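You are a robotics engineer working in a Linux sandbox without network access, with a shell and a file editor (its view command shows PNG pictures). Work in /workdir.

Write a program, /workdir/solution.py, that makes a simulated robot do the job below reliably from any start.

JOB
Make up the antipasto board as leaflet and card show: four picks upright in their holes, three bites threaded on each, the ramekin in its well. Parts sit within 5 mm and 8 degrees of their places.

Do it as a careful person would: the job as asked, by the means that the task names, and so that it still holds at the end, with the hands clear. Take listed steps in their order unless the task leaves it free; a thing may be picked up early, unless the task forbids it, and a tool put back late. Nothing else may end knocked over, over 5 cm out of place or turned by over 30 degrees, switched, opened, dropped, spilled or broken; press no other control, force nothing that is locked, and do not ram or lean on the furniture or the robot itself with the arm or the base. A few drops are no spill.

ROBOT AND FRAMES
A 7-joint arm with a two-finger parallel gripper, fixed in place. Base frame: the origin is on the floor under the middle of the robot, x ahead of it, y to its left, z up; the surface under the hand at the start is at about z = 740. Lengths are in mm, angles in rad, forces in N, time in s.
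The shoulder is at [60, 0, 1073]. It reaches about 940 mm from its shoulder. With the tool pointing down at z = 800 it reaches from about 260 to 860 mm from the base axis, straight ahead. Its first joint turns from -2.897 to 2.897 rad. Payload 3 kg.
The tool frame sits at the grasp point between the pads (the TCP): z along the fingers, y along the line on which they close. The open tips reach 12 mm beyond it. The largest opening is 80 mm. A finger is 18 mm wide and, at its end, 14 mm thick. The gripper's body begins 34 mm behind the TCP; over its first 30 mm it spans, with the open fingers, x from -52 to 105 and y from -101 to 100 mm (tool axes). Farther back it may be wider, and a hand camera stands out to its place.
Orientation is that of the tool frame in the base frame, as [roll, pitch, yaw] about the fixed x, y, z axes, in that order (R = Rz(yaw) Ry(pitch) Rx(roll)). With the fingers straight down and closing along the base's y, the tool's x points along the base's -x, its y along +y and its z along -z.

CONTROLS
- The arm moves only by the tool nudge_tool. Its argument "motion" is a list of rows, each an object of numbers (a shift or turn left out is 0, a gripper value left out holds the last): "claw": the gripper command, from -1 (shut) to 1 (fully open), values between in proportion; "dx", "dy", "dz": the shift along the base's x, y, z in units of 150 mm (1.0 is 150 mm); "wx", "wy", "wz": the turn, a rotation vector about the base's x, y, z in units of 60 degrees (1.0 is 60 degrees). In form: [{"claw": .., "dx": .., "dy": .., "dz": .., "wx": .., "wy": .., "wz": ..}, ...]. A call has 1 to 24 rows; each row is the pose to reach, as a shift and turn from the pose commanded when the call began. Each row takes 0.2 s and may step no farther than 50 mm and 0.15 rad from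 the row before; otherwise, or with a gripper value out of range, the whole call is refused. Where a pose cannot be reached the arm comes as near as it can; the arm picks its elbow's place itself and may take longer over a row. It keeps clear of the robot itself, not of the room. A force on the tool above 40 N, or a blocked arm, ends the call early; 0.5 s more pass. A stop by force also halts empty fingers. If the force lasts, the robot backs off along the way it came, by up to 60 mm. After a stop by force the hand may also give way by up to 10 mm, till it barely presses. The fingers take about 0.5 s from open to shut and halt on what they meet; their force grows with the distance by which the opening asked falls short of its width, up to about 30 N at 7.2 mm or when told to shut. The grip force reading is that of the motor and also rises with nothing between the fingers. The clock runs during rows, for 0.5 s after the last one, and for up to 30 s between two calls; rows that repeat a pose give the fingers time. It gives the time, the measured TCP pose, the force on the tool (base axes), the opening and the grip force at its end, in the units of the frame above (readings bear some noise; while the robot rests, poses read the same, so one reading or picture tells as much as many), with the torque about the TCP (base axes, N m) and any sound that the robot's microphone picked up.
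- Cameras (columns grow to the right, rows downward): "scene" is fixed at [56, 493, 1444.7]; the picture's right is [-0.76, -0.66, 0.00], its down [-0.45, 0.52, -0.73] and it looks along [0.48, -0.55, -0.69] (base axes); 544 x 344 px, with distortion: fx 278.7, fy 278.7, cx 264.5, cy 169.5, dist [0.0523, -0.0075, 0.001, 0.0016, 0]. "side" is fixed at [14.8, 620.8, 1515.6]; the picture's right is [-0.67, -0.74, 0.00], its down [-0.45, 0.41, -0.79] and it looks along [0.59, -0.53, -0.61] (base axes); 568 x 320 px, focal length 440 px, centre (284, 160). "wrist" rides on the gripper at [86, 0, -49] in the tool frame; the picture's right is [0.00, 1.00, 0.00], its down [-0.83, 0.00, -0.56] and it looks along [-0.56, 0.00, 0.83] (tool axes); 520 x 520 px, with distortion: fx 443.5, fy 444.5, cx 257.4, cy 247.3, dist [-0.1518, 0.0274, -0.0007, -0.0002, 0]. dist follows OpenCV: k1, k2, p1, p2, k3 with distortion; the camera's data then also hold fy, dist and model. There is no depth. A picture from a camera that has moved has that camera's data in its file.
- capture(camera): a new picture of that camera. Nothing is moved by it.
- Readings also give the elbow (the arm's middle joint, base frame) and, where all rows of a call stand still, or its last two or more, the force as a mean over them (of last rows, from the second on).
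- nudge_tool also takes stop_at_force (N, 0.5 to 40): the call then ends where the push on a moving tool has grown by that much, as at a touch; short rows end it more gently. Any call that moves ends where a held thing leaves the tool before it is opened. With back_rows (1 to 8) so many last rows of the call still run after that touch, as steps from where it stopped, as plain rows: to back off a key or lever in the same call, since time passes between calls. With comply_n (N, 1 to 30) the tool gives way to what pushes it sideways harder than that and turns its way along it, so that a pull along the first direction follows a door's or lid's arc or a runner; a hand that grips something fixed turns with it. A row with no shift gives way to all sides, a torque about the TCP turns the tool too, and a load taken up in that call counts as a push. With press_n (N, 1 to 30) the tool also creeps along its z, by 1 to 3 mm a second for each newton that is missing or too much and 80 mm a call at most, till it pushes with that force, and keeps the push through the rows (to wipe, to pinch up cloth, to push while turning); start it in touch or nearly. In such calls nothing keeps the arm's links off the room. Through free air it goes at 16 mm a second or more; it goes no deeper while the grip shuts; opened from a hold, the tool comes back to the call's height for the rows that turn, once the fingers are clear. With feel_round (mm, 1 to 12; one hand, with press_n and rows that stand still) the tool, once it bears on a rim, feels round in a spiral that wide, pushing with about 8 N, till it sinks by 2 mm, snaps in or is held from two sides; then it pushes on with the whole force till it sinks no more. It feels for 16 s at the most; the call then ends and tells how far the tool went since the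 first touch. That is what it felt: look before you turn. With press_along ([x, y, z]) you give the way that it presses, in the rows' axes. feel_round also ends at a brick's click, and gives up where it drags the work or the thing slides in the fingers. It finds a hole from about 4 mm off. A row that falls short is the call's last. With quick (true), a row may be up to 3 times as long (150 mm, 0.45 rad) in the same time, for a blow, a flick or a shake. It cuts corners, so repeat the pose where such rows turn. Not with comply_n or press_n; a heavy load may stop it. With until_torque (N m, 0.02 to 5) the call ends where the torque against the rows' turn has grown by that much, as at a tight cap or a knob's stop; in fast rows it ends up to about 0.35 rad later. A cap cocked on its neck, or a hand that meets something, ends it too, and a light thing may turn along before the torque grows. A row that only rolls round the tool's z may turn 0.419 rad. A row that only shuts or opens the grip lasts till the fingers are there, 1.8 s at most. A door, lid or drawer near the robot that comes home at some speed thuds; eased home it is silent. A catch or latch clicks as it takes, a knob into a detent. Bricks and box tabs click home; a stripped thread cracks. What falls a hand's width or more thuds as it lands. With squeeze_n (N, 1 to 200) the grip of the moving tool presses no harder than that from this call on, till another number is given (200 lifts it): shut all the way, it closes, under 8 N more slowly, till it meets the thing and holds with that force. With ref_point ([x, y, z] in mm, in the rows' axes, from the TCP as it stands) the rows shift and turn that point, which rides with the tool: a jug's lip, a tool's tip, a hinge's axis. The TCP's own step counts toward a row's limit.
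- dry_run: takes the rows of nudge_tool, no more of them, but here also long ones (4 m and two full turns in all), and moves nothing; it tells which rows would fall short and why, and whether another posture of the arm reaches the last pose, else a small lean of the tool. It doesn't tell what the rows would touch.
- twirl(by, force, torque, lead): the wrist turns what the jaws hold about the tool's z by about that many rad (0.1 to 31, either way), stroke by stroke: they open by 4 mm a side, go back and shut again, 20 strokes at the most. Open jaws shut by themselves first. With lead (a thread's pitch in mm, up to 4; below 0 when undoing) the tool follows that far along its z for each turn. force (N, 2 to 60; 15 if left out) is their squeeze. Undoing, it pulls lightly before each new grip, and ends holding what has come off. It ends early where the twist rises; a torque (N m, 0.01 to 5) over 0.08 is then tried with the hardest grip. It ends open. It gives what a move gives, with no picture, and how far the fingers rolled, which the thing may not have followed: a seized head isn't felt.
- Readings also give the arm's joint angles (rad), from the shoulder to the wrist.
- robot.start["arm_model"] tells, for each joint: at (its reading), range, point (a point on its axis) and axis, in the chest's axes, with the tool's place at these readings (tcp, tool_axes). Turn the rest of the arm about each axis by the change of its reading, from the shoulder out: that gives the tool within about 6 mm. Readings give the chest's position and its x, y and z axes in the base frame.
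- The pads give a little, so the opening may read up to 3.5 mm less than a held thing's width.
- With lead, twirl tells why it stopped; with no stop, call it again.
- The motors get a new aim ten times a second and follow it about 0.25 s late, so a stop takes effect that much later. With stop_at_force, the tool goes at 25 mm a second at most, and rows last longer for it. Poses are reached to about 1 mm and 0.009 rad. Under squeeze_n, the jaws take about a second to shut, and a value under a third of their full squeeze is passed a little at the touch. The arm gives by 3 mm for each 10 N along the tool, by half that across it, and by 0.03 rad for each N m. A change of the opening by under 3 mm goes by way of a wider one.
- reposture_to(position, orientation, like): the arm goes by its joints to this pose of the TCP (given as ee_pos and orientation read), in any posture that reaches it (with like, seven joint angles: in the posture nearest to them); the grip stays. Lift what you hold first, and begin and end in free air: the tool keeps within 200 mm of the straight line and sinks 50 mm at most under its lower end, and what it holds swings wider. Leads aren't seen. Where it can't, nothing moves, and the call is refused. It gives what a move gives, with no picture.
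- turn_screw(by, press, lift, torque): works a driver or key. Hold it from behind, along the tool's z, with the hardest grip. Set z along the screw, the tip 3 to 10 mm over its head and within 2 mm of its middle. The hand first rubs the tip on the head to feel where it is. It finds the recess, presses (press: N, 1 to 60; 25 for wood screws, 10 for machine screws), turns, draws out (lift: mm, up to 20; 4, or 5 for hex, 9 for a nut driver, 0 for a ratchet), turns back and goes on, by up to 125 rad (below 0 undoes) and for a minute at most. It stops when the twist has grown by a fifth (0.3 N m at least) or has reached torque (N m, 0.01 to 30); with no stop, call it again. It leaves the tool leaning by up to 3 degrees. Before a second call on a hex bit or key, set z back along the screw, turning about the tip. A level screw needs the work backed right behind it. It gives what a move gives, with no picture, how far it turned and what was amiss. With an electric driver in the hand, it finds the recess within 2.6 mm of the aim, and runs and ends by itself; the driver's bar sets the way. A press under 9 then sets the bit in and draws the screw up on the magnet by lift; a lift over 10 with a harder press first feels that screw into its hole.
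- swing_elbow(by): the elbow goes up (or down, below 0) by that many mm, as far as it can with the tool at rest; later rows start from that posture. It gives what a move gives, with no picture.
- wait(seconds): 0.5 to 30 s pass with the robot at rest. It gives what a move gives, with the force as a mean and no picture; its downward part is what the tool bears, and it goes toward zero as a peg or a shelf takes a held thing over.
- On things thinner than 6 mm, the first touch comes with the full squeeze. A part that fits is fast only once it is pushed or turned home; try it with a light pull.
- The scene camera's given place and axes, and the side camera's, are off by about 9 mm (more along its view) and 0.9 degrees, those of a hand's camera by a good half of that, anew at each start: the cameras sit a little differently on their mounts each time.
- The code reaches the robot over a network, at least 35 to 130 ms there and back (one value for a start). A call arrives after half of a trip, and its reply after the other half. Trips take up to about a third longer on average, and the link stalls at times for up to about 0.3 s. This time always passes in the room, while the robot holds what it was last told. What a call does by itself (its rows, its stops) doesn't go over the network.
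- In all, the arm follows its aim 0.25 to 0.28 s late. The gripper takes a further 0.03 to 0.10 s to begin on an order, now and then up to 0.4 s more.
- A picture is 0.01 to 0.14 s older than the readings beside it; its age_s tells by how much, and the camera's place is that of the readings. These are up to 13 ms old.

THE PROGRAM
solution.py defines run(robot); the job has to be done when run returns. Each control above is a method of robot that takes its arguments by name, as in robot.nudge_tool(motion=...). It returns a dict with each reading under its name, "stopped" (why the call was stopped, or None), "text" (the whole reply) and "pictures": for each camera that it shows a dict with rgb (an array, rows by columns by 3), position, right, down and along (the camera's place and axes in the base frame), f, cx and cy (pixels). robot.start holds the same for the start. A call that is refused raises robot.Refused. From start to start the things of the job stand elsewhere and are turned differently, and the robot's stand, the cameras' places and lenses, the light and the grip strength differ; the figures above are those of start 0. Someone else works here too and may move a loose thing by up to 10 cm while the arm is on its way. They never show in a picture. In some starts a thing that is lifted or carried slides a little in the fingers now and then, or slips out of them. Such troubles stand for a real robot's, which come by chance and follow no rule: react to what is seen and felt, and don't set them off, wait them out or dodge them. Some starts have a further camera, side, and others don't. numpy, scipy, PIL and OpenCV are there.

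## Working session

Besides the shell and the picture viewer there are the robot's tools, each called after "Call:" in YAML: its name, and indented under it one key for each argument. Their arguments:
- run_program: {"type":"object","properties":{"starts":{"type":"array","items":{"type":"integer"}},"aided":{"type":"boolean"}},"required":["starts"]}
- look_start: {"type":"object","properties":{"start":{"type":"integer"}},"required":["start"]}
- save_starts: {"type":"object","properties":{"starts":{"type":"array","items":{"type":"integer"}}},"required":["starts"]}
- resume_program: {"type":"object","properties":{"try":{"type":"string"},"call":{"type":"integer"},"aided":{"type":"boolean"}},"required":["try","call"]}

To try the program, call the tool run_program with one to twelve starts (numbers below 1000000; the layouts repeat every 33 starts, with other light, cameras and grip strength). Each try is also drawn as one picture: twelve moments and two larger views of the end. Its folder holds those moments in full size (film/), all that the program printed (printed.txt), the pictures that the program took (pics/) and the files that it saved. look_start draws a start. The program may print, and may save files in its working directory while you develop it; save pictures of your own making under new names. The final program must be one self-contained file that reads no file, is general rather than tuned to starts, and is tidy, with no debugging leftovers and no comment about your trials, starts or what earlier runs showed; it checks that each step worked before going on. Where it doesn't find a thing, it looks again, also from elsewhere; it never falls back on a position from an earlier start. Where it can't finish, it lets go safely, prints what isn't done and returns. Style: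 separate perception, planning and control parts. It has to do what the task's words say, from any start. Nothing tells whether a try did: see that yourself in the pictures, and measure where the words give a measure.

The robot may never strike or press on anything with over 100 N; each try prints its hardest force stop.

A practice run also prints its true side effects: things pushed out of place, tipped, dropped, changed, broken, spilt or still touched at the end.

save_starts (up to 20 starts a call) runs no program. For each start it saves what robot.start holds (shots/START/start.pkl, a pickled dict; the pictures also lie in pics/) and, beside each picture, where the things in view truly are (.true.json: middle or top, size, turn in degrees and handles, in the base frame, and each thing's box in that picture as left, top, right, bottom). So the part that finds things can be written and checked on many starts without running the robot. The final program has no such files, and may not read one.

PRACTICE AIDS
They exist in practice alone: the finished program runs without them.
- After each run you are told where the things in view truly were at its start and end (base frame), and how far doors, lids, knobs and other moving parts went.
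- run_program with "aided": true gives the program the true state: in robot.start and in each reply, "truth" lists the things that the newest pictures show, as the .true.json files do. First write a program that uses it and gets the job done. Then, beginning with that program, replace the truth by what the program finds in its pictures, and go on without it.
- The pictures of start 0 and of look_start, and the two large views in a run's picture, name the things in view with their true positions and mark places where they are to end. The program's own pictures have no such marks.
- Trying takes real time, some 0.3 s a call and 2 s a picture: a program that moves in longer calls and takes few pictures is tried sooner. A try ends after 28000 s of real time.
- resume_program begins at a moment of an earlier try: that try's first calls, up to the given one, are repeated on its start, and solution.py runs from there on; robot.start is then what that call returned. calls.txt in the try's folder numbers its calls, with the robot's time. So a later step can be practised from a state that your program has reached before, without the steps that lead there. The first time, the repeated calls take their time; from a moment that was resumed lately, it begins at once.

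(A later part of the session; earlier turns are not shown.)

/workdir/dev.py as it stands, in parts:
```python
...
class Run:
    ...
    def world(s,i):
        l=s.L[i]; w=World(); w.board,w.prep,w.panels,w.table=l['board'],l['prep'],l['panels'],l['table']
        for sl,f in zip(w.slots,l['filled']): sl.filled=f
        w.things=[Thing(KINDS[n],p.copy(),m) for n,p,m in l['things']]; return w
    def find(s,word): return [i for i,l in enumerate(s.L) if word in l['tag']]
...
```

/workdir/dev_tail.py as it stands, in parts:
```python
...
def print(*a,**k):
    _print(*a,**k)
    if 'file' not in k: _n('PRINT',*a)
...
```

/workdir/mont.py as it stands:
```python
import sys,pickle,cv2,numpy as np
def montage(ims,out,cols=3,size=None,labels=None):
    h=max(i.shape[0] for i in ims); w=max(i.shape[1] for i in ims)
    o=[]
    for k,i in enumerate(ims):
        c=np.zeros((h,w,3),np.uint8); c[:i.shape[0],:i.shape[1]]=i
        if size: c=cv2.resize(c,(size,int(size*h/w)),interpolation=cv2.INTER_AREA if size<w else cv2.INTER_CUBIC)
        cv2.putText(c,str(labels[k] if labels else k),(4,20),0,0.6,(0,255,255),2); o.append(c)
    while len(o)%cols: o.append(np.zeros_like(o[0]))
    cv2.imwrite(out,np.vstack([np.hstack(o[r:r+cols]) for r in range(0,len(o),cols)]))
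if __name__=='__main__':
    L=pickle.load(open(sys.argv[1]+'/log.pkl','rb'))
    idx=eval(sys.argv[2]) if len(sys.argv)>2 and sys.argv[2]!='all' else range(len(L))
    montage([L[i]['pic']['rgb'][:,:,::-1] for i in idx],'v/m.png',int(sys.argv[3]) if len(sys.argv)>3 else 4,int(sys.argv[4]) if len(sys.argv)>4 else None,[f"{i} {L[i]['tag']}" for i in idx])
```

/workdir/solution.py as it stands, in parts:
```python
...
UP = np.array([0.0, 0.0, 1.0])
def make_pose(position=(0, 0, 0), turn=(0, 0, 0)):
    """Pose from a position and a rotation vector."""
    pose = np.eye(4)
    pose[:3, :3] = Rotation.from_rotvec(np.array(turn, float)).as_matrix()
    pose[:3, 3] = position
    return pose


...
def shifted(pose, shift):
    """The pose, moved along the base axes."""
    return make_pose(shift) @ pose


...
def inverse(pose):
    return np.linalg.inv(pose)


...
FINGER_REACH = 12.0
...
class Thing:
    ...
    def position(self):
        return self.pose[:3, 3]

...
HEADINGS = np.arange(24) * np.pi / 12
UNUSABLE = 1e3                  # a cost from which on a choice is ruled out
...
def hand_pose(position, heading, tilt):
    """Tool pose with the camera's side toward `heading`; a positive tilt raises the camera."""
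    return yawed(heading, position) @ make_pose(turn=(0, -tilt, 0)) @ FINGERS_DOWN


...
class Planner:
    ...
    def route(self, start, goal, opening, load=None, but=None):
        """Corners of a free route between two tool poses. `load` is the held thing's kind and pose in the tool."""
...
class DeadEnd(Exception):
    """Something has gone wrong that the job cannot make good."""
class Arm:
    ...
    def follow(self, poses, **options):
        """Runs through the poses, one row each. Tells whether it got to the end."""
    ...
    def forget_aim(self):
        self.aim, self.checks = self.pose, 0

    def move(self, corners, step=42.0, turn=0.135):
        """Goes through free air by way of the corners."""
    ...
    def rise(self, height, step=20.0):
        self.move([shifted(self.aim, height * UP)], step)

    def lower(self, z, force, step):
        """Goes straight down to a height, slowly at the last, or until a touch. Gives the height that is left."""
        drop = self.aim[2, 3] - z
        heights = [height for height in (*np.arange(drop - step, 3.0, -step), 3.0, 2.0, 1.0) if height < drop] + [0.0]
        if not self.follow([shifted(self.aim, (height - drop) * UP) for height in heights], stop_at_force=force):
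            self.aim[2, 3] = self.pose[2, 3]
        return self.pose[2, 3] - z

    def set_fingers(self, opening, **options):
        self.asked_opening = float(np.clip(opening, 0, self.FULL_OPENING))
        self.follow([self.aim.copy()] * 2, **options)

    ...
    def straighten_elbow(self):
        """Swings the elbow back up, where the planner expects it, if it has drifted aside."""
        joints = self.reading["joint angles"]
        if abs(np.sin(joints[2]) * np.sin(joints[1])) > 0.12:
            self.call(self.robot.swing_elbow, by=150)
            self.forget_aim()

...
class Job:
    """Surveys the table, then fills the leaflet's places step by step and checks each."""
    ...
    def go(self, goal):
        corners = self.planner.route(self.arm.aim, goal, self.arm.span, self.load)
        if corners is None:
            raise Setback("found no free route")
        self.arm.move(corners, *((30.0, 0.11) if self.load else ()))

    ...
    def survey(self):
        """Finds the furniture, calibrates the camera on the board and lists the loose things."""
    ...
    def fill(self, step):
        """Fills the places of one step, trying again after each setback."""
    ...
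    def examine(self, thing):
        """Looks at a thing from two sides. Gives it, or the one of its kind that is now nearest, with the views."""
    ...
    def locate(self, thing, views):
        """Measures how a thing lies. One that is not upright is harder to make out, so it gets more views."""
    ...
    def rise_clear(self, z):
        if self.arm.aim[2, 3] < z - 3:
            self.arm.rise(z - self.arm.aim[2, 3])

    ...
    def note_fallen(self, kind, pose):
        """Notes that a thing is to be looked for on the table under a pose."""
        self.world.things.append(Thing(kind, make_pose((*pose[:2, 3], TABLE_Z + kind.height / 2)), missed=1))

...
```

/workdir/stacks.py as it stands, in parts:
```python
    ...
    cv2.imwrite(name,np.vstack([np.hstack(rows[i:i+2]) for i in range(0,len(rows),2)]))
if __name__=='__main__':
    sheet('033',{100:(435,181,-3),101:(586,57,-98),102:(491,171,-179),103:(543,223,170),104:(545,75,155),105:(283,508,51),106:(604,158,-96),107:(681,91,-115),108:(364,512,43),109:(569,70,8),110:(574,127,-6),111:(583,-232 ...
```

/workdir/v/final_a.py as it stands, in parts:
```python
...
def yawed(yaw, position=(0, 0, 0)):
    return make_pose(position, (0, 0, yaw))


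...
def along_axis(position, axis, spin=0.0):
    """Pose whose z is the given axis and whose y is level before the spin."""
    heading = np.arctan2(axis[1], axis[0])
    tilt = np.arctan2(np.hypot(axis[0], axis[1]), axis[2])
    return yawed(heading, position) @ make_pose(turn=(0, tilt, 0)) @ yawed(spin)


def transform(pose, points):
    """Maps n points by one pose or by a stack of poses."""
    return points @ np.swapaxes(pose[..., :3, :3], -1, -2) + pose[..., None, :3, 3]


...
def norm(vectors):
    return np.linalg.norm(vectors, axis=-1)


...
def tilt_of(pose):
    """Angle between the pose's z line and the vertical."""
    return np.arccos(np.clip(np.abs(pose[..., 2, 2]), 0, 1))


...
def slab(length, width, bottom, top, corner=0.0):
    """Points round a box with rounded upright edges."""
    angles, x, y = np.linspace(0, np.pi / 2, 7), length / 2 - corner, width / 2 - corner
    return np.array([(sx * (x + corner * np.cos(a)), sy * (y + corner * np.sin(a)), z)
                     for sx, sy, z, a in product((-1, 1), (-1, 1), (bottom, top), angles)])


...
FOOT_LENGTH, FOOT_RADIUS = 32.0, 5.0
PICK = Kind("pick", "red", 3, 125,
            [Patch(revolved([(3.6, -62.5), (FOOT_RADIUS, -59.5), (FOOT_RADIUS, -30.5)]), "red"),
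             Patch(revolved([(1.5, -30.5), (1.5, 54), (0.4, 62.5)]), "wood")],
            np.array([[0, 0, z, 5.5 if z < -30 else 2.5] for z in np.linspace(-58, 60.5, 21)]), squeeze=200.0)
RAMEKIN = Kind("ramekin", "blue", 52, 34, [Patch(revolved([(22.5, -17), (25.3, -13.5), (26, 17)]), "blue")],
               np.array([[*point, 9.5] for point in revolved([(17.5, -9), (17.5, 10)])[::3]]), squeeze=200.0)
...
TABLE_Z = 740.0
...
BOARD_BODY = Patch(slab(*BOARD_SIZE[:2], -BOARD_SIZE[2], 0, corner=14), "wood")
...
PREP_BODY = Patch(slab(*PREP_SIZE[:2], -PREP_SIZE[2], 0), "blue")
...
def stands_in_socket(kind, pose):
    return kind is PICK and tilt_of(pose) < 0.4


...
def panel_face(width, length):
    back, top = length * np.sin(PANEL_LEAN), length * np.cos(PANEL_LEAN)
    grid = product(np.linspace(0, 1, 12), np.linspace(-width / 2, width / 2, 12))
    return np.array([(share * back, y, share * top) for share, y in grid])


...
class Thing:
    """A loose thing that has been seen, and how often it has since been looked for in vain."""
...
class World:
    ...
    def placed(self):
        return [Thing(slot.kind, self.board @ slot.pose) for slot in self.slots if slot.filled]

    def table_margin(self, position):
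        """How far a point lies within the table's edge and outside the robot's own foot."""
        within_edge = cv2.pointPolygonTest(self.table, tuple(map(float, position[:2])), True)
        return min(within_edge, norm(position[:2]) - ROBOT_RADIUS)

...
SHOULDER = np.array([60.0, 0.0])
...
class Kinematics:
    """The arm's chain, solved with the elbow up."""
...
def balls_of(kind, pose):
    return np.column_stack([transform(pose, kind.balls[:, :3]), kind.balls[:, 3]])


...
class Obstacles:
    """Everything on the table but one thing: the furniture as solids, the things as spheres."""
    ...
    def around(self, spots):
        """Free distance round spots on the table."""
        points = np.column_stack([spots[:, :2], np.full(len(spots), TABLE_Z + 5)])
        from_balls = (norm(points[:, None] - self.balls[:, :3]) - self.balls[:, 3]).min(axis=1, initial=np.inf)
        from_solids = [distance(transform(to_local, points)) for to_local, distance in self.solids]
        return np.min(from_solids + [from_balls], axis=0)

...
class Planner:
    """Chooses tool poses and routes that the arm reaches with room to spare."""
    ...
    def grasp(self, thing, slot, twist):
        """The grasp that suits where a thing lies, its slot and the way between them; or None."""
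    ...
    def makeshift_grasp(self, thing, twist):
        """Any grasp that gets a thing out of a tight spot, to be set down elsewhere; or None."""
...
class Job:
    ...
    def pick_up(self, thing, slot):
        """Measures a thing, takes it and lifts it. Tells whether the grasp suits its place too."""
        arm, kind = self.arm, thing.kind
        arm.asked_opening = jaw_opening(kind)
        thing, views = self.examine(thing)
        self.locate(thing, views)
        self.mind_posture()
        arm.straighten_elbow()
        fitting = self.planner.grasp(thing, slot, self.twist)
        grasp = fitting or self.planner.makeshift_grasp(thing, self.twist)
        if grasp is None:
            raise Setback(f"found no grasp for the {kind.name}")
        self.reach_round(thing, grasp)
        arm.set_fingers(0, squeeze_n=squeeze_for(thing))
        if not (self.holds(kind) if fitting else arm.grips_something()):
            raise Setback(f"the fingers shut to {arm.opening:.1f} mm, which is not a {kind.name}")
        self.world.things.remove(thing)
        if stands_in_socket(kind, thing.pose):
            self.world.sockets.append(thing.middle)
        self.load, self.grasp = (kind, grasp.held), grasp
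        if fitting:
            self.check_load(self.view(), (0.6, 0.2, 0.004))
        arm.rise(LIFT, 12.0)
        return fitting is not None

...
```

```bash
cd /workdir && cp -r src src_034 && sed -n 420,700p src/p1_percep.py; ls runs/026_start84 runs/028_start95; for d in runs/02[0-9]_* runs/03[0-2]_*; do [ -f $d/log.pkl ] && echo -n "${d#runs/} "; done
```

```text
    return lying if stem_share(lying) > share + 0.12 else standing if share > 0.08 else None


def disc(size):
    return cv2.getStructuringElement(cv2.MORPH_ELLIPSE, (size, size))


def prominence(values, size):
    """How far a spot up to a given size in pixels stands out from its surroundings."""
    return values - cv2.morphologyEx(cv2.blur(values, (5, 5)), cv2.MORPH_OPEN, np.ones((size, size), np.uint8))


def colour_mask(view, colour, scale, ground):
    """Pixels of a colour within a region, with specks, glints and bores filled in."""
    smooth = cv2.GaussianBlur(view.rgb, (0, 0), max(0.5, 0.7 * scale))
    red, blue = chroma(smooth)
    mask = ground & (likeness(colour, smooth) > 0.5)
    if colour == "white":       # must stand out from the table
        size = int(38 * scale)
        brighter, creamier = prominence(np.log(smooth.min(axis=2) + 5), size) > 0.3, prominence(-blue, size) > 0.07
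        mask &= (blue < -0.03) & (brighter | creamier)
    if colour == "blue":        # deeper than the blue of the prep board
        mask = ndimage.binary_opening(mask & (blue - red > 0.52))
    gap = int((16 if colour == "blue" else 2.5) * scale) | 1
    mask = cv2.morphologyEx(mask.astype(np.uint8), cv2.MORPH_CLOSE, disc(gap))
    for contour in cv2.findContours(mask, cv2.RETR_EXTERNAL, cv2.CHAIN_APPROX_SIMPLE)[0]:
        cv2.fillPoly(mask, [cv2.convexHull(contour) if colour == "blue" else contour], 1)
    return mask


def open_ground(view, world):
    """The pixels in which a loose thing could show."""
    ground = view.free.copy()
    for pose, size in world.panels:
        face = panel_face(size[0] + 8, size[1])
        ground &= ~view.cover(transform(pose, np.vstack([face, face * (-1, 1, 1) + (2 * face[-1, 0], 0, 0)])))
    for thing in world.placed():
        ground &= ~view.cover(transform(thing.pose, thing.kind.patches[0].points * 1.15))
    return ground


def spot_things(view, world):
    """The loose things that a view shows, each with a rough pose."""
    ground, things = open_ground(view, world), []
    scale = view.scale_at(view.at_height(view.camera.centre, TABLE_Z + 15))
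    for colour in ("blue", "green", "yellow", "red", "white"):
        depth = cv2.distanceTransform(colour_mask(view, colour, scale, ground), cv2.DIST_L2, 5)
        rows, columns = np.indices(depth.shape)
        for _ in range(25):
            row, column = np.unravel_index(np.argmax(depth), depth.shape)
            radius = depth[row, column]
            if radius < 2.0:
                break
            distance = np.hypot(rows - row, columns - column)
            blob = (distance < 1.6 * radius + 1) & (depth > 0)
            pixel = np.array([columns[blob].mean(), rows[blob].mean()])
            depth[distance < 1.9 * radius + 2] = 0
            whole = view.free[distance < 1.3 * radius + 1].all()
            if whole and world.table_margin(view.at_height(pixel, TABLE_Z + 15)) > -15:
                kind = name_blob(view, colour, pixel, radius, distance)
                pose = kind and confirm_blob(view, kind, pixel, world)
                if pose is not None:
                    things.append(Thing(kind, pose))
                    ground &= ~view.cover(transform(pose, kind.patches[0].points))
                    depth[~ground] = 0
    return things


def name_blob(view, colour, pixel, radius, distance):
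    """The kind of thing that a blob of a colour and an inner radius (pixels) is, or None."""
    size = radius / view.scale_at(view.at_height(pixel, TABLE_Z + 18))
    core, ring = view.rgb[distance <= 0.8 * radius], view.rgb[(distance > 1.7 * radius) & (distance < 2.2 * radius + 1)]
    if colour == "red":
        kind = PICK if size < 7.8 else TOMATO if chroma(core.mean(axis=0))[0] > 1.05 else SALAMI
    else:
        kind = {"green": OLIVE, "yellow": CHEESE, "white": MOZZARELLA, "blue": RAMEKIN}[colour]
    if not 0.6 < size / blob_radius(kind) < 1.5 or np.mean(likeness("red", ring) > 0.5) > 0.4 or core.max() < 20:
        return None
    return None if kind is MOZZARELLA and likeness("white", core).mean() < 0.6 else kind


def confirm_blob(view, kind, pixel, world):
    """Pose of the thing at a pixel, or None. Kinds whose colour occurs elsewhere too must also show their shape."""
    if kind is PICK:
        return pick_at(view, pixel, world)
    pose = resting_pose(view, pixel, kind.height / 2, world)
    if kind in (MOZZARELLA, RAMEKIN):
        result = fit_outline(view, kind, pose)
        return result.pose if result.share > 0.45 else None
    return pose


def update_things(world, view):
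    """Brings the list of loose things up to date with a view."""
    seen, unseen = spot_things(view, world), list(world.things)
    pairs = [(norm(old.middle[:2] - new.middle[:2]), old, new)
             for old, new in product(unseen, seen) if old.kind is new.kind]
    for distance, old, new in sorted(pairs, key=lambda pair: pair[0]):
        if distance < 26 and old in unseen and new in seen:
            old.pose, old.missed = new.pose, 0
            unseen.remove(old)
            seen.remove(new)
    for old in unseen:
        if in_full_view(view, old.kind, old.pose):
            taken = any(norm(old.middle - other.middle) < 15 for other in world.things + seen if other not in unseen)
            old.missed = old.missed + 1 if taken or fit_outline(view, old.kind, old.pose).share < 0.5 else 0
    world.things = [thing for thing in world.things if thing.missed < 2] + seen


def in_full_view(view, kind, pose):
    points = transform(pose, kind.patches[0].points)
    middle = points.mean(axis=0)
    return bool(view.shows(view.project(middle + 1.5 * (points - middle))).all())


def bore_axes(view, kind, centre):
    """Axes that the two darkest spots on a bite would stand for."""
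    scale = view.scale_at(centre)
    grey = np.log(cv2.GaussianBlur(view.rgb.max(axis=2), (0, 0), 1.0 * scale) + 10)
    dips = cv2.morphologyEx(grey, cv2.MORPH_BLACKHAT, disc(int(10 * scale) | 1))
    rows, columns = np.indices(grey.shape)
    middle = view.project(centre[None])[0]
    dips[np.hypot(columns - middle[0], rows - middle[1]) > 0.97 * kind.height / 2 * scale] = 0
    axes = []
    for _ in range(2):
        row, column = np.unravel_index(np.argmax(dips), dips.shape)
        if dips[row, column] < 0.08:
            break
        dips[np.hypot(columns - column, rows - row) < 5 * scale] = 0
        ray, offset = view.ray((column, row)), view.pose[:3, 3] - centre
        aside = offset - ray * (offset @ ray)
        axes.append(aside - ray * np.sqrt(max((kind.height / 2) ** 2 - aside @ aside, 0)))
    return axes


def measure_bite(views, kind, pose):
    """A bite's pose in any attitude, from its outline and its bore."""
    spins = (0, np.pi / 6, np.pi / 3) if kind.square else (0,)
    rough = [fit(views, kind.patches[:1], pose @ yawed(spin), (6, 6, 6, LOCKED, LOCKED, LOCKED), (12, 6, 3))
             for spin in spins]
    centre = max(rough, key=lambda f: f.merit).pose[:3, 3]
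    axes = [UP] + [axis for view in views for axis in bore_axes(view, kind, centre)]
    starts = [along_axis(centre, axis, spin) for axis in axes for spin in spins]
    starts += [along_axis(centre, (np.cos(a), np.sin(a), 0)) for a in np.arange(6) * np.pi / 6]
    spread = (2, 2, 2, 0.2, 0.2, 0.3 if kind.square else LOCKED)
    return max((fit(views, kind.patches, start, spread, (5, 3, 2, 2)) for start in starts), key=lambda f: f.merit)


def stripe_evidence(views, points, colour, width):
    """How plainly the views show a stripe of a colour and a width at each of a two-dimensional array of points."""
    total = 0.0
    for view in views:
        size, pixels = width * view.scale_at(points.mean(axis=(0, 1))), view.project(points)
        stripes = prominence(likeness(colour, view.rgb).astype(np.float32), int(2.5 * size))
        total += view.sample(cv2.GaussianBlur(stripes, (0, 0), 0.4 * size), pixels) * view.shows(pixels)
    return total


def measure_pick(views, near):
    """A pick's pose in any attitude: its foot is where the views agree on red, and its stem leads away from there."""
    offsets = np.array(list(product(np.arange(-24.0, 25.0, 2.0), repeat=3)))
    red = stripe_evidence(views, near + offsets[:, None], "red", 2 * FOOT_RADIUS)[:, 0]
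    foot = near + offsets[np.argmax(red * np.exp(-0.5 * (norm(offsets) / 40) ** 2))]
    angles = np.array(list(product(np.arange(0, 1.9, 0.025), np.arange(0, 2 * np.pi, 0.025))))
    axes = Rotation.from_euler("yz", angles).apply(UP)
    wood = stripe_evidence(views, foot + axes[:, None] * np.arange(24.0, 104.0, 6.0)[:, None], "wood", 4.0)
    starts = [along_axis(foot + (PICK.height / 2 - up_the_foot) * axis, axis)
              for axis, up_the_foot in product((UP, axes[np.argmax(wood.sum(axis=1))]), (10, 18, 26))]
    return max((fit(views, visible_patches(PICK, start), start, (4, 4, 4, 0.06, 0.06, LOCKED), (10, 6, 3, 2, 2))
                for start in starts), key=lambda f: f.merit)


def measure(views, thing):
    """The pose of a loose thing from close views. A bite's z points upward."""
    kind = thing.kind
    if kind not in BITES:
        spread = (5, 5, 5, 0.1, 0.1, 0.1) if is_lying(thing.pose) else (6, 6, 0.5, 0.01, 0.01, LOCKED)
        plain = fit(views, visible_patches(kind, thing.pose), thing.pose, spread, (14, 8, 4, 2, 2))
        if kind is PICK and plain.share < 0.8:
            return max(plain, measure_pick(views, thing.middle), key=lambda f: f.merit)
        return plain
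    best = measure_bite(views, kind, thing.pose)
    if best.pose[2, 2] < 0:
        best.pose = best.pose @ make_pose(turn=(np.pi, 0, 0))
    if tilt_of(best.pose) < 0.4:        # it would settle back on its end unless something props it up
        upright = yawed(np.arctan2(best.pose[1, 0], best.pose[0, 0]), best.pose[:3, 3])
        level = fit(views, kind.patches, upright, (2, 2, 2, LOCKED, LOCKED, 0.1 if kind.square else LOCKED), (3, 2))
        if level.hits > 0.8 * best.hits:
            return level
    return best


def above(patch, z):
    """The part of a patch over a height."""
    return Patch(np.maximum(patch.points, (-np.inf, -np.inf, z)), patch.colour)


def visible_patches(kind, pose):
    """The patches of a loose thing; for a standing pick, without the end that its socket hides."""
    sunk = SOCKET_DEPTH - kind.height / 2
    return [above(patch, sunk) for patch in kind.patches] if stands_in_socket(kind, pose) else kind.patches


def board_patches(world):
    """What shows of the board as it stands: its body, its empty holes and the stems in the others."""
    picks, ramekin = world.steps[0], world.steps[-1][0]
    holes = [Patch(transform(slot.pose, PICK.patches[1].points), "wood") if slot.filled else hole
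             for slot, hole in zip(picks, BOARD_HOLES)]
    return [BOARD_BODY] + holes + ([] if ramekin.filled else [BOARD_WELL])


def measure_held(view, kind, held, spread):
    """Pose of the held thing, given how far it may have moved sideways, down and about the pads' axis."""
    across, down, swing = spread
    pads = view.tool @ make_pose(turn=(0, np.arctan2(-view.tool[2, 0], -view.tool[2, 2]), 0))
    pivot = pads @ make_pose(transform(inverse(pads), (view.tool @ held)[None, :3, 3])[0] * (kind in BITES))
    turns = np.arange(-3, 4) * swing if swing > 0.1 else [0.0]
    slides = np.arange(0, min(kind.height / 2, 30), 6.0) if down > 2 else [0.0]
    leeway, fits = (across, LOCKED, down, 0.004, min(swing, 0.15), LOCKED), []
    for turn, slide in product(turns, slides):
        start = pivot @ make_pose(slide * UP, (0, turn, 0)) @ inverse(pivot) @ view.tool @ held
        result = fit([view], kind.patches, start, leeway, (20, 10, 5, 3, 2), pivot)
        fits.append((result.merit - 3 * abs(turn) - 0.5 * slide, result))
    return max(fits, key=lambda pair: pair[0])[1]


def measure_tip(views, board, slot):
    """How far the tip of a bite's pick stands from over its hole, in base axes; None if the pick is gone."""
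    hole = board @ make_pose((slot.pose[0, 3], 0, -HOLE_DEPTH))
    pick = hole @ make_pose(PICK.height / 2 * UP)
    bare = above(PICK.patches[1], slot.pose[2, 3] + HOLE_DEPTH - PICK.height / 2)
    result = fit(views, [bare], pick, (0.3, 0.3, LOCKED, 0.04, 0.04, LOCKED), (18, 12, 7, 4, 2), hole)
    if result.tried > 60 and result.share < 0.15:
        return None
    return (result.pose - pick)[:3] @ (0, 0, PICK.height / 2, 1) * (1, 1, 0) * (result.share > 0.3)


def colour_share(view, kind, pose):
    """How much of the place where a thing should be shows its colour; 0 if the view misses that place."""
    inner = view.cover(transform(pose, 0.8 * kind.patches[0].points))
    if np.count_nonzero(inner & view.free) < 0.5 * np.count_nonzero(inner) + 1:
        return 0.0
    smooth = cv2.GaussianBlur(view.rgb, (0, 0), view.scale_at(pose[:3, 3]))
    return float(likeness(kind.colour, smooth[inner & view.free]).mean())


def sits_in_place(view, kind, place):
    """Whether a view shows a thing in its place on the board."""
    if kind in BITES:
        return colour_share(view, kind, place) > 0.55
    showing = above(kind.patches[0], (HOLE_DEPTH if kind is PICK else WELL_DEPTH) - kind.height / 2)
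    result = fit([view], [showing], place, (1.0, 1.0, 2.0, 0.01, 0.01, LOCKED), (8, 4, 2))
    return result.share > 0.4 and norm((result.pose - place)[:3, 3]) < 4


def board_is_still_there(view, world):
    result = fit([view], board_patches(world), world.board, level_spread(3, 0.02), (8, 4, 2))
    return result.tried < 60 or result.share > 0.25 and norm((result.pose - world.board)[:3, 3]) < 3
runs/026_start84:
calls.txt
film
film.png
log.pkl
pics
printed.txt
solution.py
start.pkl
trace.txt

runs/028_start95:
calls.txt
film
film.png
log.pkl
pics
printed.txt
solution.py
start.pkl
trace.txt
020_start74 020_start75 020_start76 020_start77 020_start78 020_start79 020_start80 020_start81 024_start74 024_start76 024_start77 024_start81 024_start82 024_start83 025_start84 025_start86 025_start87 025_start88 025_start89 025_start90 025_start91 025_start92 025_start93 025_start94 025_start95 025_start98 026_start84 026_start86 026_start87 026_start88 026_start89 026_start90 026_start91 026_start92 027_start87 027_start91 027_start93 027_start94 027_start95 027_start98 028_start91 028_start94 028_start95 028_start96 028_start97 028_start99 030_start96 030_start97 031_start84 031_start86 031_start90 031_start92 031_start96 031_start97 032_start92 032_start96 032_start97 
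```

```bash
cd /workdir && cat > mc.py <<'EOF'
import os; os.environ['OMP_NUM_THREADS']='1'; os.environ['OPENBLAS_NUM_THREADS']='1'
from dev import *
import copy
RUNS=[d[5:] for d in sorted(glob.glob('runs/020_*')+glob.glob('runs/024_*')+glob.glob('runs/026_*'))]
def states(run):
    r=Run(run); out=[]; seen=set()
    for i in r.find('reach_round'):
        l=r.L[i]
        if l['slot'][0] in seen: continue
        seen.add(l['slot'][0]); w=r.world(i); P=l['thing'][2]
        w.things=[t for t in w.things if norm(t.position-P[:3,3])>8]
        w.sockets=[Thing(PICK,r.L[j]['thing'][2]).middle for j in r.find('reach_round') if j<=i and r.L[j]['thing'][1]=='pick' and tilt_of(r.L[j]['thing'][2])<0.4]
        out.append((run,w,l['slot'][0],P))
    return out,Kinematics(r.S),r.cam
def room_of(w,kind,pose,obs):
    b=balls_of(kind,pose); rad=b[:,3]-0.5 if kind is PICK else np.array([kind.width/2])
    return float(np.min(obs.around(b[:,:3])-rad))
def drop(w,kind,a,b,rng):
    obs=Obstacles(w)
    for _ in range(200):
        xy=a+(b-a)*rng.uniform()+rng.normal(0,25,2); yaw=rng.uniform(-np.pi,np.pi)
        lying=kind is PICK or rng.uniform()<0.7
        def pose_at(xy,yaw):
            h=FOOT_RADIUS if kind is PICK else (kind.width/2 if lying else kind.height/2)
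            return along_axis((*xy,TABLE_Z+h),(np.cos(yaw),np.sin(yaw),0)) if lying else yawed(yaw,(*xy,TABLE_Z+h))
        if room_of(w,kind,pose_at(xy,yaw),obs)<0: continue
        d=np.array([-np.sin(yaw),np.cos(yaw)])*rng.choice([-1,1]); dist=rng.exponential(60) if lying else 0
        for s in range(int(dist/1.5)):
            opts=[(xy+1.5*d,yaw)]
            if kind is PICK: opts+=[(xy+0.7*d,yaw+e) for e in (0.02,-0.02)]
            ok=[o for o in opts if room_of(w,kind,pose_at(*o),obs)>0]
            if not ok: 
                xy=xy-d*rng.exponential(3); break
            xy,yaw=ok[0]
        P=pose_at(xy,yaw)
        if w.table_margin(P[:3,3])>10 and room_of(w,kind,P,obs)>-0.1: return P
if __name__=='__main__':
    part=int(sys.argv[1]); rng=np.random.default_rng(part); res=[]
    for run in RUNS[part::2]:
        S,kin,cam=states(run)
        for (_,w,label,P) in S:
            slot=[s for s in w.slots if s.label==label][0]
            if slot.kind is RAMEKIN: continue
            for rep in range(2 if slot.kind is PICK else 1):
                Q=drop(w,slot.kind,P[:2,3],(w.board@slot.pose)[:2,3],rng)
                if Q is None: continue
                t=Thing(slot.kind,Q); w.things.append(t); pl=Planner(kin,cam,w); t0=time.time()
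                how='fit' if pl.grasp(t,slot,0) else 'make' if pl.makeshift_grasp(t,0) else 'NONE'
                w.things.remove(t); res.append((run,label,Q,how))
                print(run,label,how,'%.1fs'%(time.time()-t0),'room %.1f'%room_of(w,slot.kind,Q,Obstacles(w)),flush=True)
        pickle.dump(res,open(f'v/mc{part}.pkl','wb'))
EOF
(python3 mc.py 0 > v/mc0.txt 2>&1 &) ; (python3 mc.py 1 > v/mc1.txt 2>&1 &); sleep 420; cat v/mc0.txt v/mc1.txt | awk '{k=$2; h=($0~/NONE/)?"NONE":($0~/ make /)?"make":"fit"; c[k" "h]++} END{for(x in c) print x,c[x]}' | sort; grep -h NONE v/mc?.txt; tail -2 v/mc0.txt
```

```text
cheese NONE 1
cheese fit 17
cheese make 8
mozzarella fit 21
mozzarella make 6
olive fit 33
olive make 13
pick NONE 66
pick fit 46
pick make 50
salami fit 20
salami make 8
tomato fit 15
tomato make 11
020_start74 pick 2 NONE 1.1s room 1.5
020_start74 pick 3 NONE 1.1s room 3.5
020_start76 pick 1 NONE 1.0s room 1.1
020_start76 pick 2 NONE 1.1s room 0.8
020_start76 pick 3 NONE 1.0s room 22.2
020_start78 pick 1 NONE 1.1s room 2.4
020_start78 pick 1 NONE 1.0s room 1.9
020_start78 pick 2 NONE 1.1s room 1.0
020_start78 pick 2 NONE 1.1s room 1.3
020_start78 pick 3 NONE 1.1s room 3.3
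020_start78 pick 4 NONE 1.1s room 99.5
020_start80 pick 1 NONE 1.2s room 0.8
020_start80 pick 1 NONE 1.1s room 4.5
020_start80 pick 3 NONE 1.0s room 0.1
020_start80 pick 4 NONE 1.1s room 1.0
024_start77 pick 3 NONE 1.1s room 2.4
024_start82 pick 1 NONE 1.0s room 4.6
024_start82 pick 2 NONE 1.0s room 0.3
024_start82 pick 3 NONE 1.0s room 0.1
024_start82 pick 4 NONE 1.0s room 0.0
026_start84 pick 1 NONE 1.1s room 0.3
026_start84 pick 1 NONE 1.1s room 1.8
026_start84 pick 2 NONE 1.1s room 0.4
026_start84 pick 3 NONE 1.1s room 4.9
026_start87 pick 1 NONE 1.1s room 1.6
026_start87 pick 3 NONE 1.2s room 0.8
026_start87 pick 3 NONE 1.0s room 0.0
026_start89 pick 1 NONE 1.1s room 0.5
026_start89 pick 1 NONE 1.1s room 3.2
026_start89 pick 2 NONE 1.1s room 1.2
026_start89 pick 3 NONE 1.1s room 11.9
026_start89 pick 4 NONE 1.1s room 2.3
026_start91 pick 2 NONE 1.0s room 5.6
026_start91 pick 3 NONE 1.0s room 11.1
026_start91 pick 4 NONE 1.0s room 1.2
026_start91 pick 4 NONE 1.1s room 1.4
020_start75 pick 1 NONE 1.1s room 0.5
020_start75 pick 2 NONE 1.1s room 1.1
020_start75 pick 4 NONE 1.1s room 0.8
020_start79 pick 1 NONE 1.1s room 1.5
020_start79 pick 2 NONE 1.1s room 1.1
020_start81 pick 1 NONE 1.1s room 16.3
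020_start81 pick 2 NONE 1.1s room 9.1
020_start81 pick 4 NONE 1.0s room 0.5
024_start76 pick 1 NONE 1.1s room 13.4
024_start76 pick 2 NONE 1.0s room 2.2
024_start81 pick 2 NONE 1.1s room 6.5
024_start81 pick 2 NONE 1.1s room 8.7
024_start81 pick 4 NONE 1.1s room 0.5
024_start81 pick 4 NONE 1.1s room 17.3
024_start83 pick 1 NONE 1.0s room 12.3
024_start83 pick 2 NONE 1.1s room 10.7
024_start83 pick 2 NONE 1.0s room 0.2
024_start83 pick 3 NONE 1.0s room 7.6
024_start83 pick 4 NONE 1.0s room 5.7
024_start83 cheese on pick 4 NONE 5.1s room 3.2
026_start86 pick 3 NONE 1.1s room 17.3
026_start86 pick 3 NONE 1.0s room 8.6
026_start88 pick 1 NONE 1.2s room 0.4
026_start88 pick 1 NONE 1.2s room 6.0
026_start88 pick 2 NONE 1.1s room 1.8
026_start88 pick 2 NONE 1.1s room 1.0
026_start90 pick 2 NONE 1.1s room 9.1
026_start90 pick 3 NONE 1.2s room 1.4
026_start90 pick 4 NONE 1.1s room 6.5
026_start92 pick 1 NONE 1.1s room 2.8
026_start92 pick 3 NONE 1.1s room 1.8
026_start91 pick 4 NONE 1.0s room 1.2
026_start91 pick 4 NONE 1.1s room 1.4
```

```bash
cd /workdir && cat > mcdraw.py <<'EOF'
from mc import *
import functools
@functools.lru_cache(None)
def st(run): return states(run)
def case(run,label):
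    S,kin,cam=st(run); w=[s[1] for s in S if s[2]==label][0]; return w,kin,cam,[s for s in w.slots if s.label==label][0]
def top(w,Q,kind=PICK,half=220,size=200,extra=()):
    im=np.full((size,size,3),90,np.uint8); c=Q[:2,3]; k=size/2/half
    def px(P): P=np.atleast_2d(P); return np.column_stack([size/2-(P[:,1]-c[1])*k,size/2-(P[:,0]-c[0])*k]).round().astype(np.int32)
    def poly(P,col): cv2.fillPoly(im,[cv2.convexHull(px(P))],col)
    poly(transform(w.board,BOARD_BODY.points),(60,130,200))
    if w.prep is not None: poly(transform(w.prep,PREP_BODY.points),(200,160,110))
    for p,s in w.panels:
        f=panel_face(*s); poly(transform(p,np.vstack([f,f*(-1,1,1)+(2*f[-1,0],0,0)])),(230,230,230))
    for s in w.sockets+[t.middle for t in w.things if stands_in_socket(t.kind,t.pose)]: poly(slab(54,54,0,1)+s,(30,30,30))
    for t in w.things+w.placed(): cv2.circle(im,tuple(map(int,px(t.middle)[0])),int(max(5,t.kind.width/2)*k),(255,80,0) if t.kind is RAMEKIN else (0,0,200),-1)
    for P,col in [(Q,(0,255,255))]+list(extra):
        e=px(transform(P,np.array([[0,0,-62.],[0,0,-30],[0,0,62]])))
        cv2.line(im,tuple(map(int,e[1])),tuple(map(int,e[2])),col,1); cv2.line(im,tuple(map(int,e[0])),tuple(map(int,e[1])),(0,0,255) if P is Q else col,3)
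    return im
def sheet(ims,cols,name):
    ims=ims+[np.zeros_like(ims[0])]*(-len(ims)%cols); ims=[cv2.copyMakeBorder(i,1,1,1,1,cv2.BORDER_CONSTANT) for i in ims]
    cv2.imwrite(name,np.vstack([np.hstack(ims[i:i+cols]) for i in range(0,len(ims),cols)]))
ALL=[x for p in (0,1) for x in pickle.load(open(f'v/mc{p}.pkl','rb'))]
BAD=[x for x in ALL if x[3]=='NONE' and x[1].startswith('pick')]
if __name__=='__main__':
    ims=[]
    for n,(run,label,Q,how) in enumerate(BAD):
        w=case(run,label)[0]; im=top(w,Q,size=170); cv2.putText(im,'%d r%.0f'%(n,norm(Q[:2,3]-SHOULDER)),(2,12),0,0.45,(0,255,0),1); ims.append(im)
    sheet(ims,9,'v/m.png'); print(len(BAD))
EOF
sleep 60; pgrep -f mc.py; python3 mcdraw.py
```

```text
66
```

View /workdir/v/m.png

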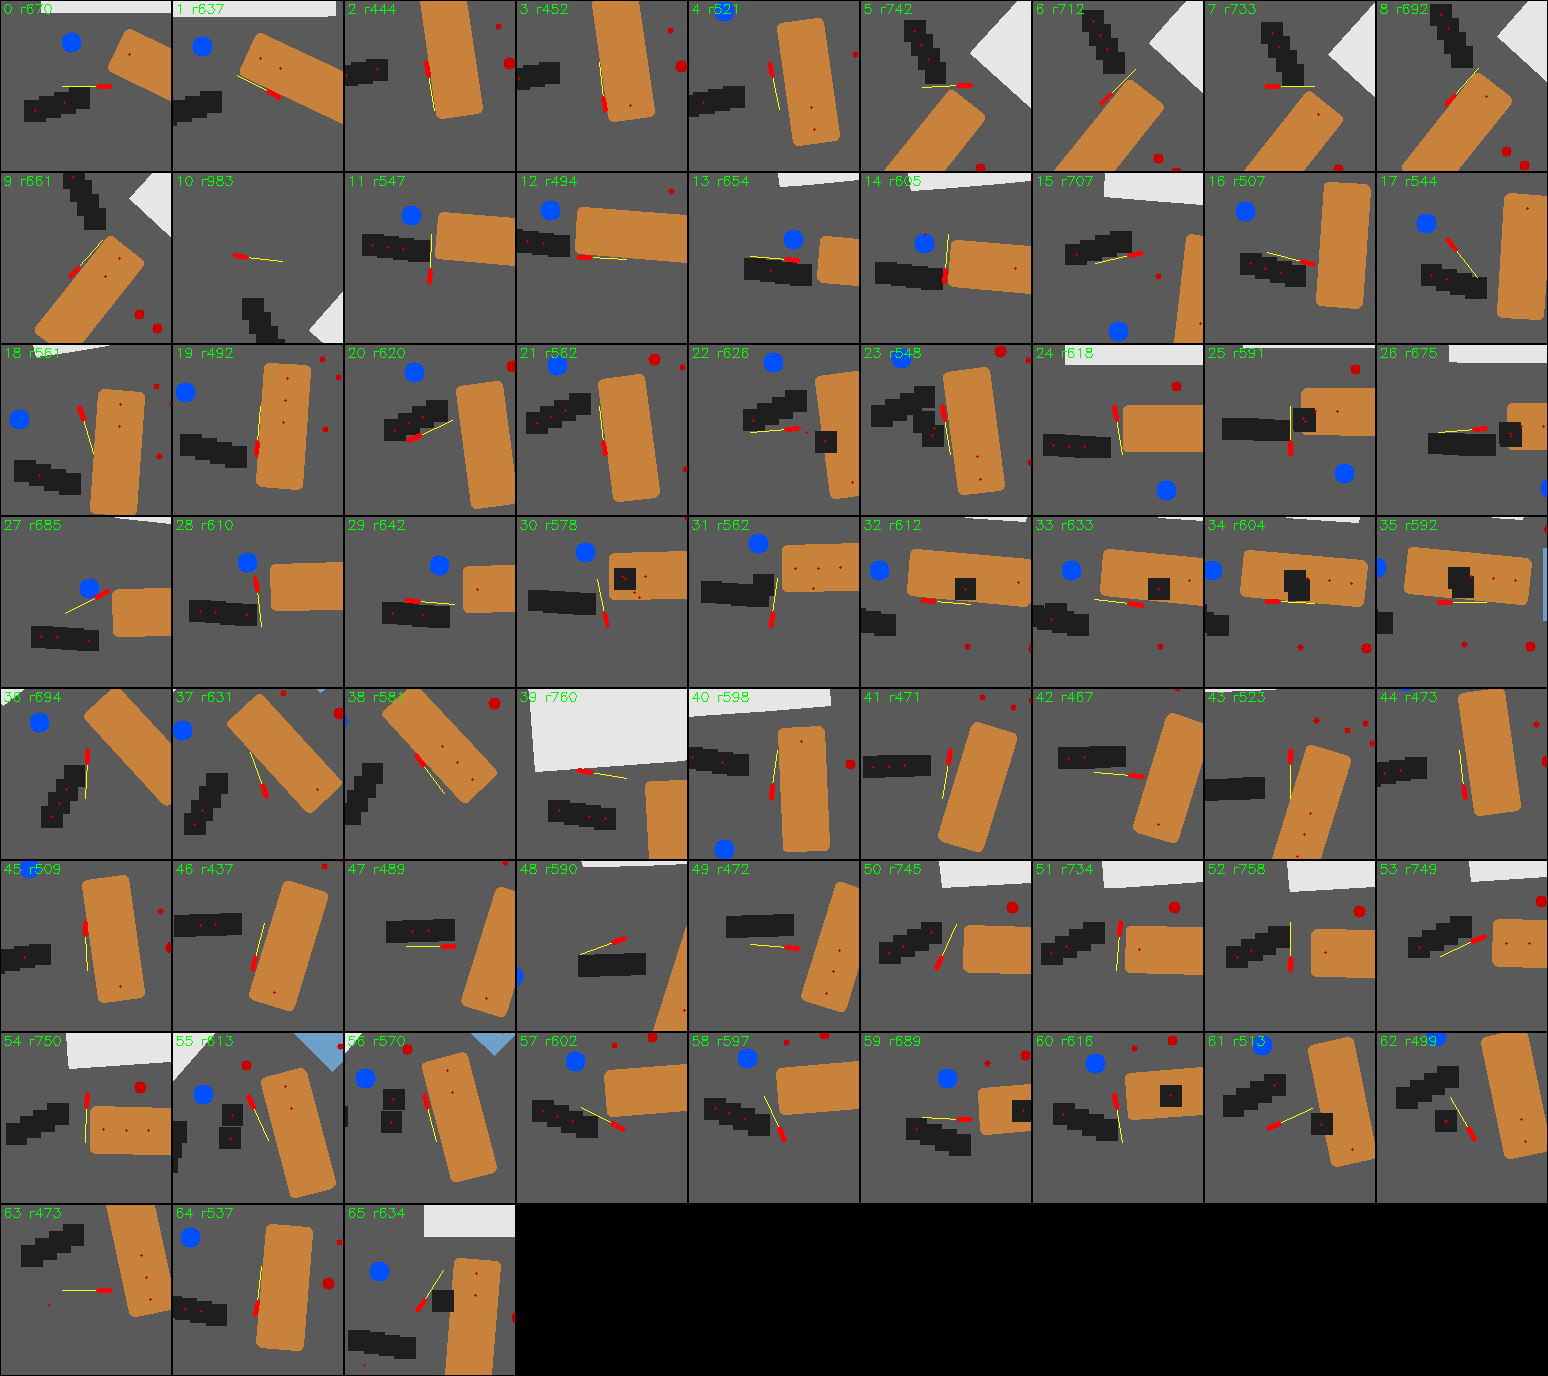

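```bash
cd /workdir && tail -12 runs/034_start112/calls.txt | cut -c1-200; head -5 runs/034_start112/calls.txt | cut -c1-200; cat test_tail4.py | head -40; python3 - <<'EOF'
from dev import *
r=Run('031_start96')
i=[i for i in r.find('reach_round') if tilt_of(r.L[i]['thing'][2])>0.9][0]
print([t for t in r.L[i]['truth'] if 'pick' in t['name']][:3]); print(r.L[i]['thing'][2])
EOF
```

```text
354 802.0 s nudge_tool
355 803.8 s nudge_tool
356 803.8 s capture
357 810.2 s nudge_tool
358 812.3 s nudge_tool
359 812.4 s capture
360 818.0 s nudge_tool
361 820.6 s nudge_tool
362 820.6 s capture
363 822.5 s swing_elbow
364 825.5 s nudge_tool
365 827.6 s nudge_tool
1 2.4 s nudge_tool
2 2.4 s capture
3 4.6 s nudge_tool
4 4.7 s capture
5 8.3 s nudge_tool

_reach=Job.reach_round
def _reach2(self,thing,grasp):
    _reach(self,thing,grasp)
    if thing.kind is PICK and is_lying(thing.pose):
        robot=self.arm.robot
        print('tool tilt %.0f'%np.degrees(tilt_of(self.arm.pose)),self.arm.reading['ee_pos'])
        arm=self.arm; home=arm.aim.copy(); side=home[:3,1]
        for mode in ('gentle','direct'):
            out=[]
            for i in range(45):
                arm.asked_opening=16
                arm.move([shifted(home,side*_rng.uniform(-1.5,1.5)+UP*_rng.uniform(0,1.5))])
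                if mode=='gentle': arm.set_fingers(2.0); t=arm.reading['time_s']; first=arm.opening
                else: t=arm.reading['time_s']; first=0
                arm.set_fingers(0,squeeze_n=16.0)
                out.append('%.1f'%arm.opening if i>2 else '%.1f>%.1f/%.0fN/%.1fs'%(first,arm.opening,arm.reading['gripper_force'],arm.reading['time_s']-t))
                if arm.opening<0.7: break
                arm.set_fingers(16)
            print(mode,' '.join(out))
            if arm.opening<0.7: break
        raise DeadEnd('done')
_rng=np.random.default_rng(1)
def _hover2(self,slot):
    seat,_=self.planner.placing(slot,self.load[1]); goal=self.planner.over_the_tips(seat,*self.load)
    spot=self.planner.parking(PICK,self.grasp)
    self.go(shifted(spot,60*UP)); self.go(shifted(spot,60*UP)@make_pose(turn=(0.3,0,0))); self.arm.set_fingers(16); self.arm.set_fingers(0)
    raise Setback('TEST drop')
def _run_picks(self):
    self.survey(); self.fill(self.world.steps[0])
def _turn(self,thing): return thing.failures, tilt_of(thing.pose)<0.9, not thing.missed
Job.hover=_hover2; Job.run=_run_picks; Job.reach_round=_reach2; Job.turn_of=_turnTraceback (most recent call last):
  File "<stdin>", line 3, in <module>
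IndexError: list index out of range
```

Call:
save_starts:
  starts: [112]

```text
shots/112: start.pkl, pics/000_scene.true.json, pics/000_wrist.true.json, pics/000_side.true.json
```

```bash
cd /workdir && cat > lay_tail.py <<'EOF'

_rng=np.random.default_rng(int(__import__('time').time()*1000)%100000)
def _lay(self,walls=('side',),gaps=(6.5,10)):
    """Lets the held upright pick topple along a wall."""
    w,held=self.world,self.load[1]; obs=Obstacles(w)
    for _ in range(300):
        wall=walls[_rng.integers(len(walls))]; s=_rng.choice([-1,1]); d=_rng.choice([-1,1]); gap=_rng.uniform(*gaps)
        if wall=='side': F=w.board; foot=(-d*_rng.uniform(-60,150),s*(60+gap)); run=np.array([d,-0.04*s,0])
        elif wall=='end': F=w.board; foot=(s*(160+gap),-d*_rng.uniform(20,45)); run=np.array([-0.04*s,d,0])
        else:
            P=np.array([p[:2] for p in w.sockets+[t.middle for t in w.things if stands_in_socket(t.kind,t.pose)]]); P=P[norm(P-P[0])<140]
            a=np.linalg.svd(P-P.mean(0))[2][0]; F=yawed(np.arctan2(a[1],a[0]),(*P.mean(0),0)); foot=(-d*_rng.uniform(30,70),s*(24+gap)); run=np.array([d,-0.04*s,0])
        p=transform(F,np.array([[*foot,0]]))[0]; p[2]=TABLE_Z+3; axis=F[:3,:3]@run*np.sin(0.4)+UP*np.cos(0.4); axis/=norm(axis)
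        pose=along_axis(p+axis*62.5,axis)
        opts=np.array([pose@yawed(k)@inverse(held) for k in HEADINGS]); opts=opts[np.abs(opts[:,:3,1]@(F[:3,:3]@run))<0.15]
        cost=self.planner.cost(opts,40,obs,(0,40.0))
        if cost.min()>=UNUSABLE: continue
        tool=opts[np.argmin(cost)]
        if self.planner.route(self.arm.aim,shifted(tool,50*UP),3,self.load) is None: continue
        self.go(shifted(tool,50*UP)); self.arm.lower(tool[2,3],3.0,4.0); self.arm.set_fingers(30); self.arm.rise(40); self.arm.set_fingers(0)
        self.load=None; self.note_fallen(PICK,make_pose(p+axis*(1,1,0)*100))
        return '%s gap %.1f at %s'%(wall,gap,np.round(p))
EOF
cat > test_tail5.py <<'EOF'

def _truth(self,near):
    r=self.arm.robot.capture(camera='wrist'); t=[t for t in r.get('truth',[]) if 'pick' in t['name'] and 'stand' not in t['name']]
    t=min(t,key=lambda t:norm(t['centre']-near),default=None)
    return t and (np.round(transform(inverse(self.world.board),np.array([t['centre']]))[0],1).tolist(),t['tilt'],t.get('turn'))
def _hover2(self,slot):
    arm=self.arm
    print(_lay(self)); self.rise_clear(920); thing=self.world.things[-1]
    for n in range(9):
        arm.asked_opening=45
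        thing,views=self.examine(thing); self.locate(thing,views); arm.straighten_elbow()
        print('pose',np.round(transform(inverse(self.world.board),thing.position[None])[0],1),'tilt %.1f'%np.degrees(np.arccos(thing.pose[2,2])),_truth(self,thing.position))
        axis=thing.pose[:3,2]; yaw=np.arctan2(axis[1],axis[0]); obs=Obstacles(self.world,but=thing)
        if n<5:
            opts=np.array([hand_pose(thing.middle,yaw+s*np.pi/2,t)@make_pose((x,0,-FINGER_REACH-1.5)) for s in (1,-1) for t in (0,.2,-.2) for x in np.arange(-6,7,1.0)])
            cost=self.planner.cost(opts,45,obs,(0,12.,40.),0.7)+np.tile(np.abs(np.arange(-6,7,1.0)),6)*0.2+3*tilt_of(opts)
            if cost.min()>=UNUSABLE: print('no pinch'); continue
            tool=opts[np.argmin(cost)]; print('pinch option',np.argmin(cost))
            self.go(shifted(tool,50*UP)); arm.move([shifted(tool,30*UP)]); left=arm.lower(tool[2,3]-(2 if n%2 else -0.3),2.0,3.0); print('left %.1f'%left,arm.reading['ee_pos'],arm.reading['wrist_force'])
            arm.set_fingers(0,squeeze_n=16.0); print('opening',arm.opening,arm.reading['wrist_force']); z=arm.aim[2,3]
            try:
                arm.rise(45,12.0); arm.move([shifted(arm.aim,(0,0,60))]); arm.move([shifted(arm.aim,(0,0,-75))]); print('held',arm.opening,_truth(self,thing.position))
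                arm.lower(z,3.0,2.0)
            except Setback as e: print(e)
            arm.set_fingers(45); arm.rise(120)
        else:
            side=np.cross(UP,axis); side*=np.sign(side@(thing.position-self.world.board[:3,3]))
            spot=transform(thing.pose,np.array([[0,0,-14.]]))[0]
            xs=np.arange(-6,7,1.0)
            opts=np.array([hand_pose(spot+side*x,yaw+s*np.pi/2,0)@make_pose((0,0,-FINGER_REACH-1.5)) for s in (1,-1) for x in xs])
            arm.asked_opening=0; arm.set_fingers(0)
            cost=self.planner.cost(opts,0,obs,(0,12.,40.),0.7)+np.tile(xs+6,2)*0.2
            if cost.min()>=UNUSABLE: print('no press'); continue
            tool=opts[np.argmin(cost)]; x=xs[np.argmin(cost)%13]; travel=min(30,(9-x)*3); print('press offset',x,'travel',travel)
            self.go(shifted(tool,50*UP)); arm.move([shifted(tool,30*UP)]); left=arm.lower(tool[2,3]-4,2.0,3.0); print('left %.1f'%left,arm.reading['ee_pos'],arm.reading['wrist_force'])
            ok=arm.follow([shifted(arm.aim,side*s) for s in np.arange(0,travel+1,2.0)],press_n=3.0); print(ok,arm.reading['stopped'],arm.reading['ee_pos'],arm.reading['wrist_force']); arm.forget_aim()
            arm.rise(8,2.0); arm.rise(110)
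    thing,views=self.examine(thing); print(_truth(self,thing.position))
    raise DeadEnd('done')
def _run_picks(self):
    self.survey(); self.fill(self.world.steps[0])
Job.hover=_hover2; Job.run=_run_picks
EOF
cat src/p*.py lay_tail.py test_tail5.py dev_tail.py > solution.py && python3 -m py_compile solution.py
```

```text
(no output)
```

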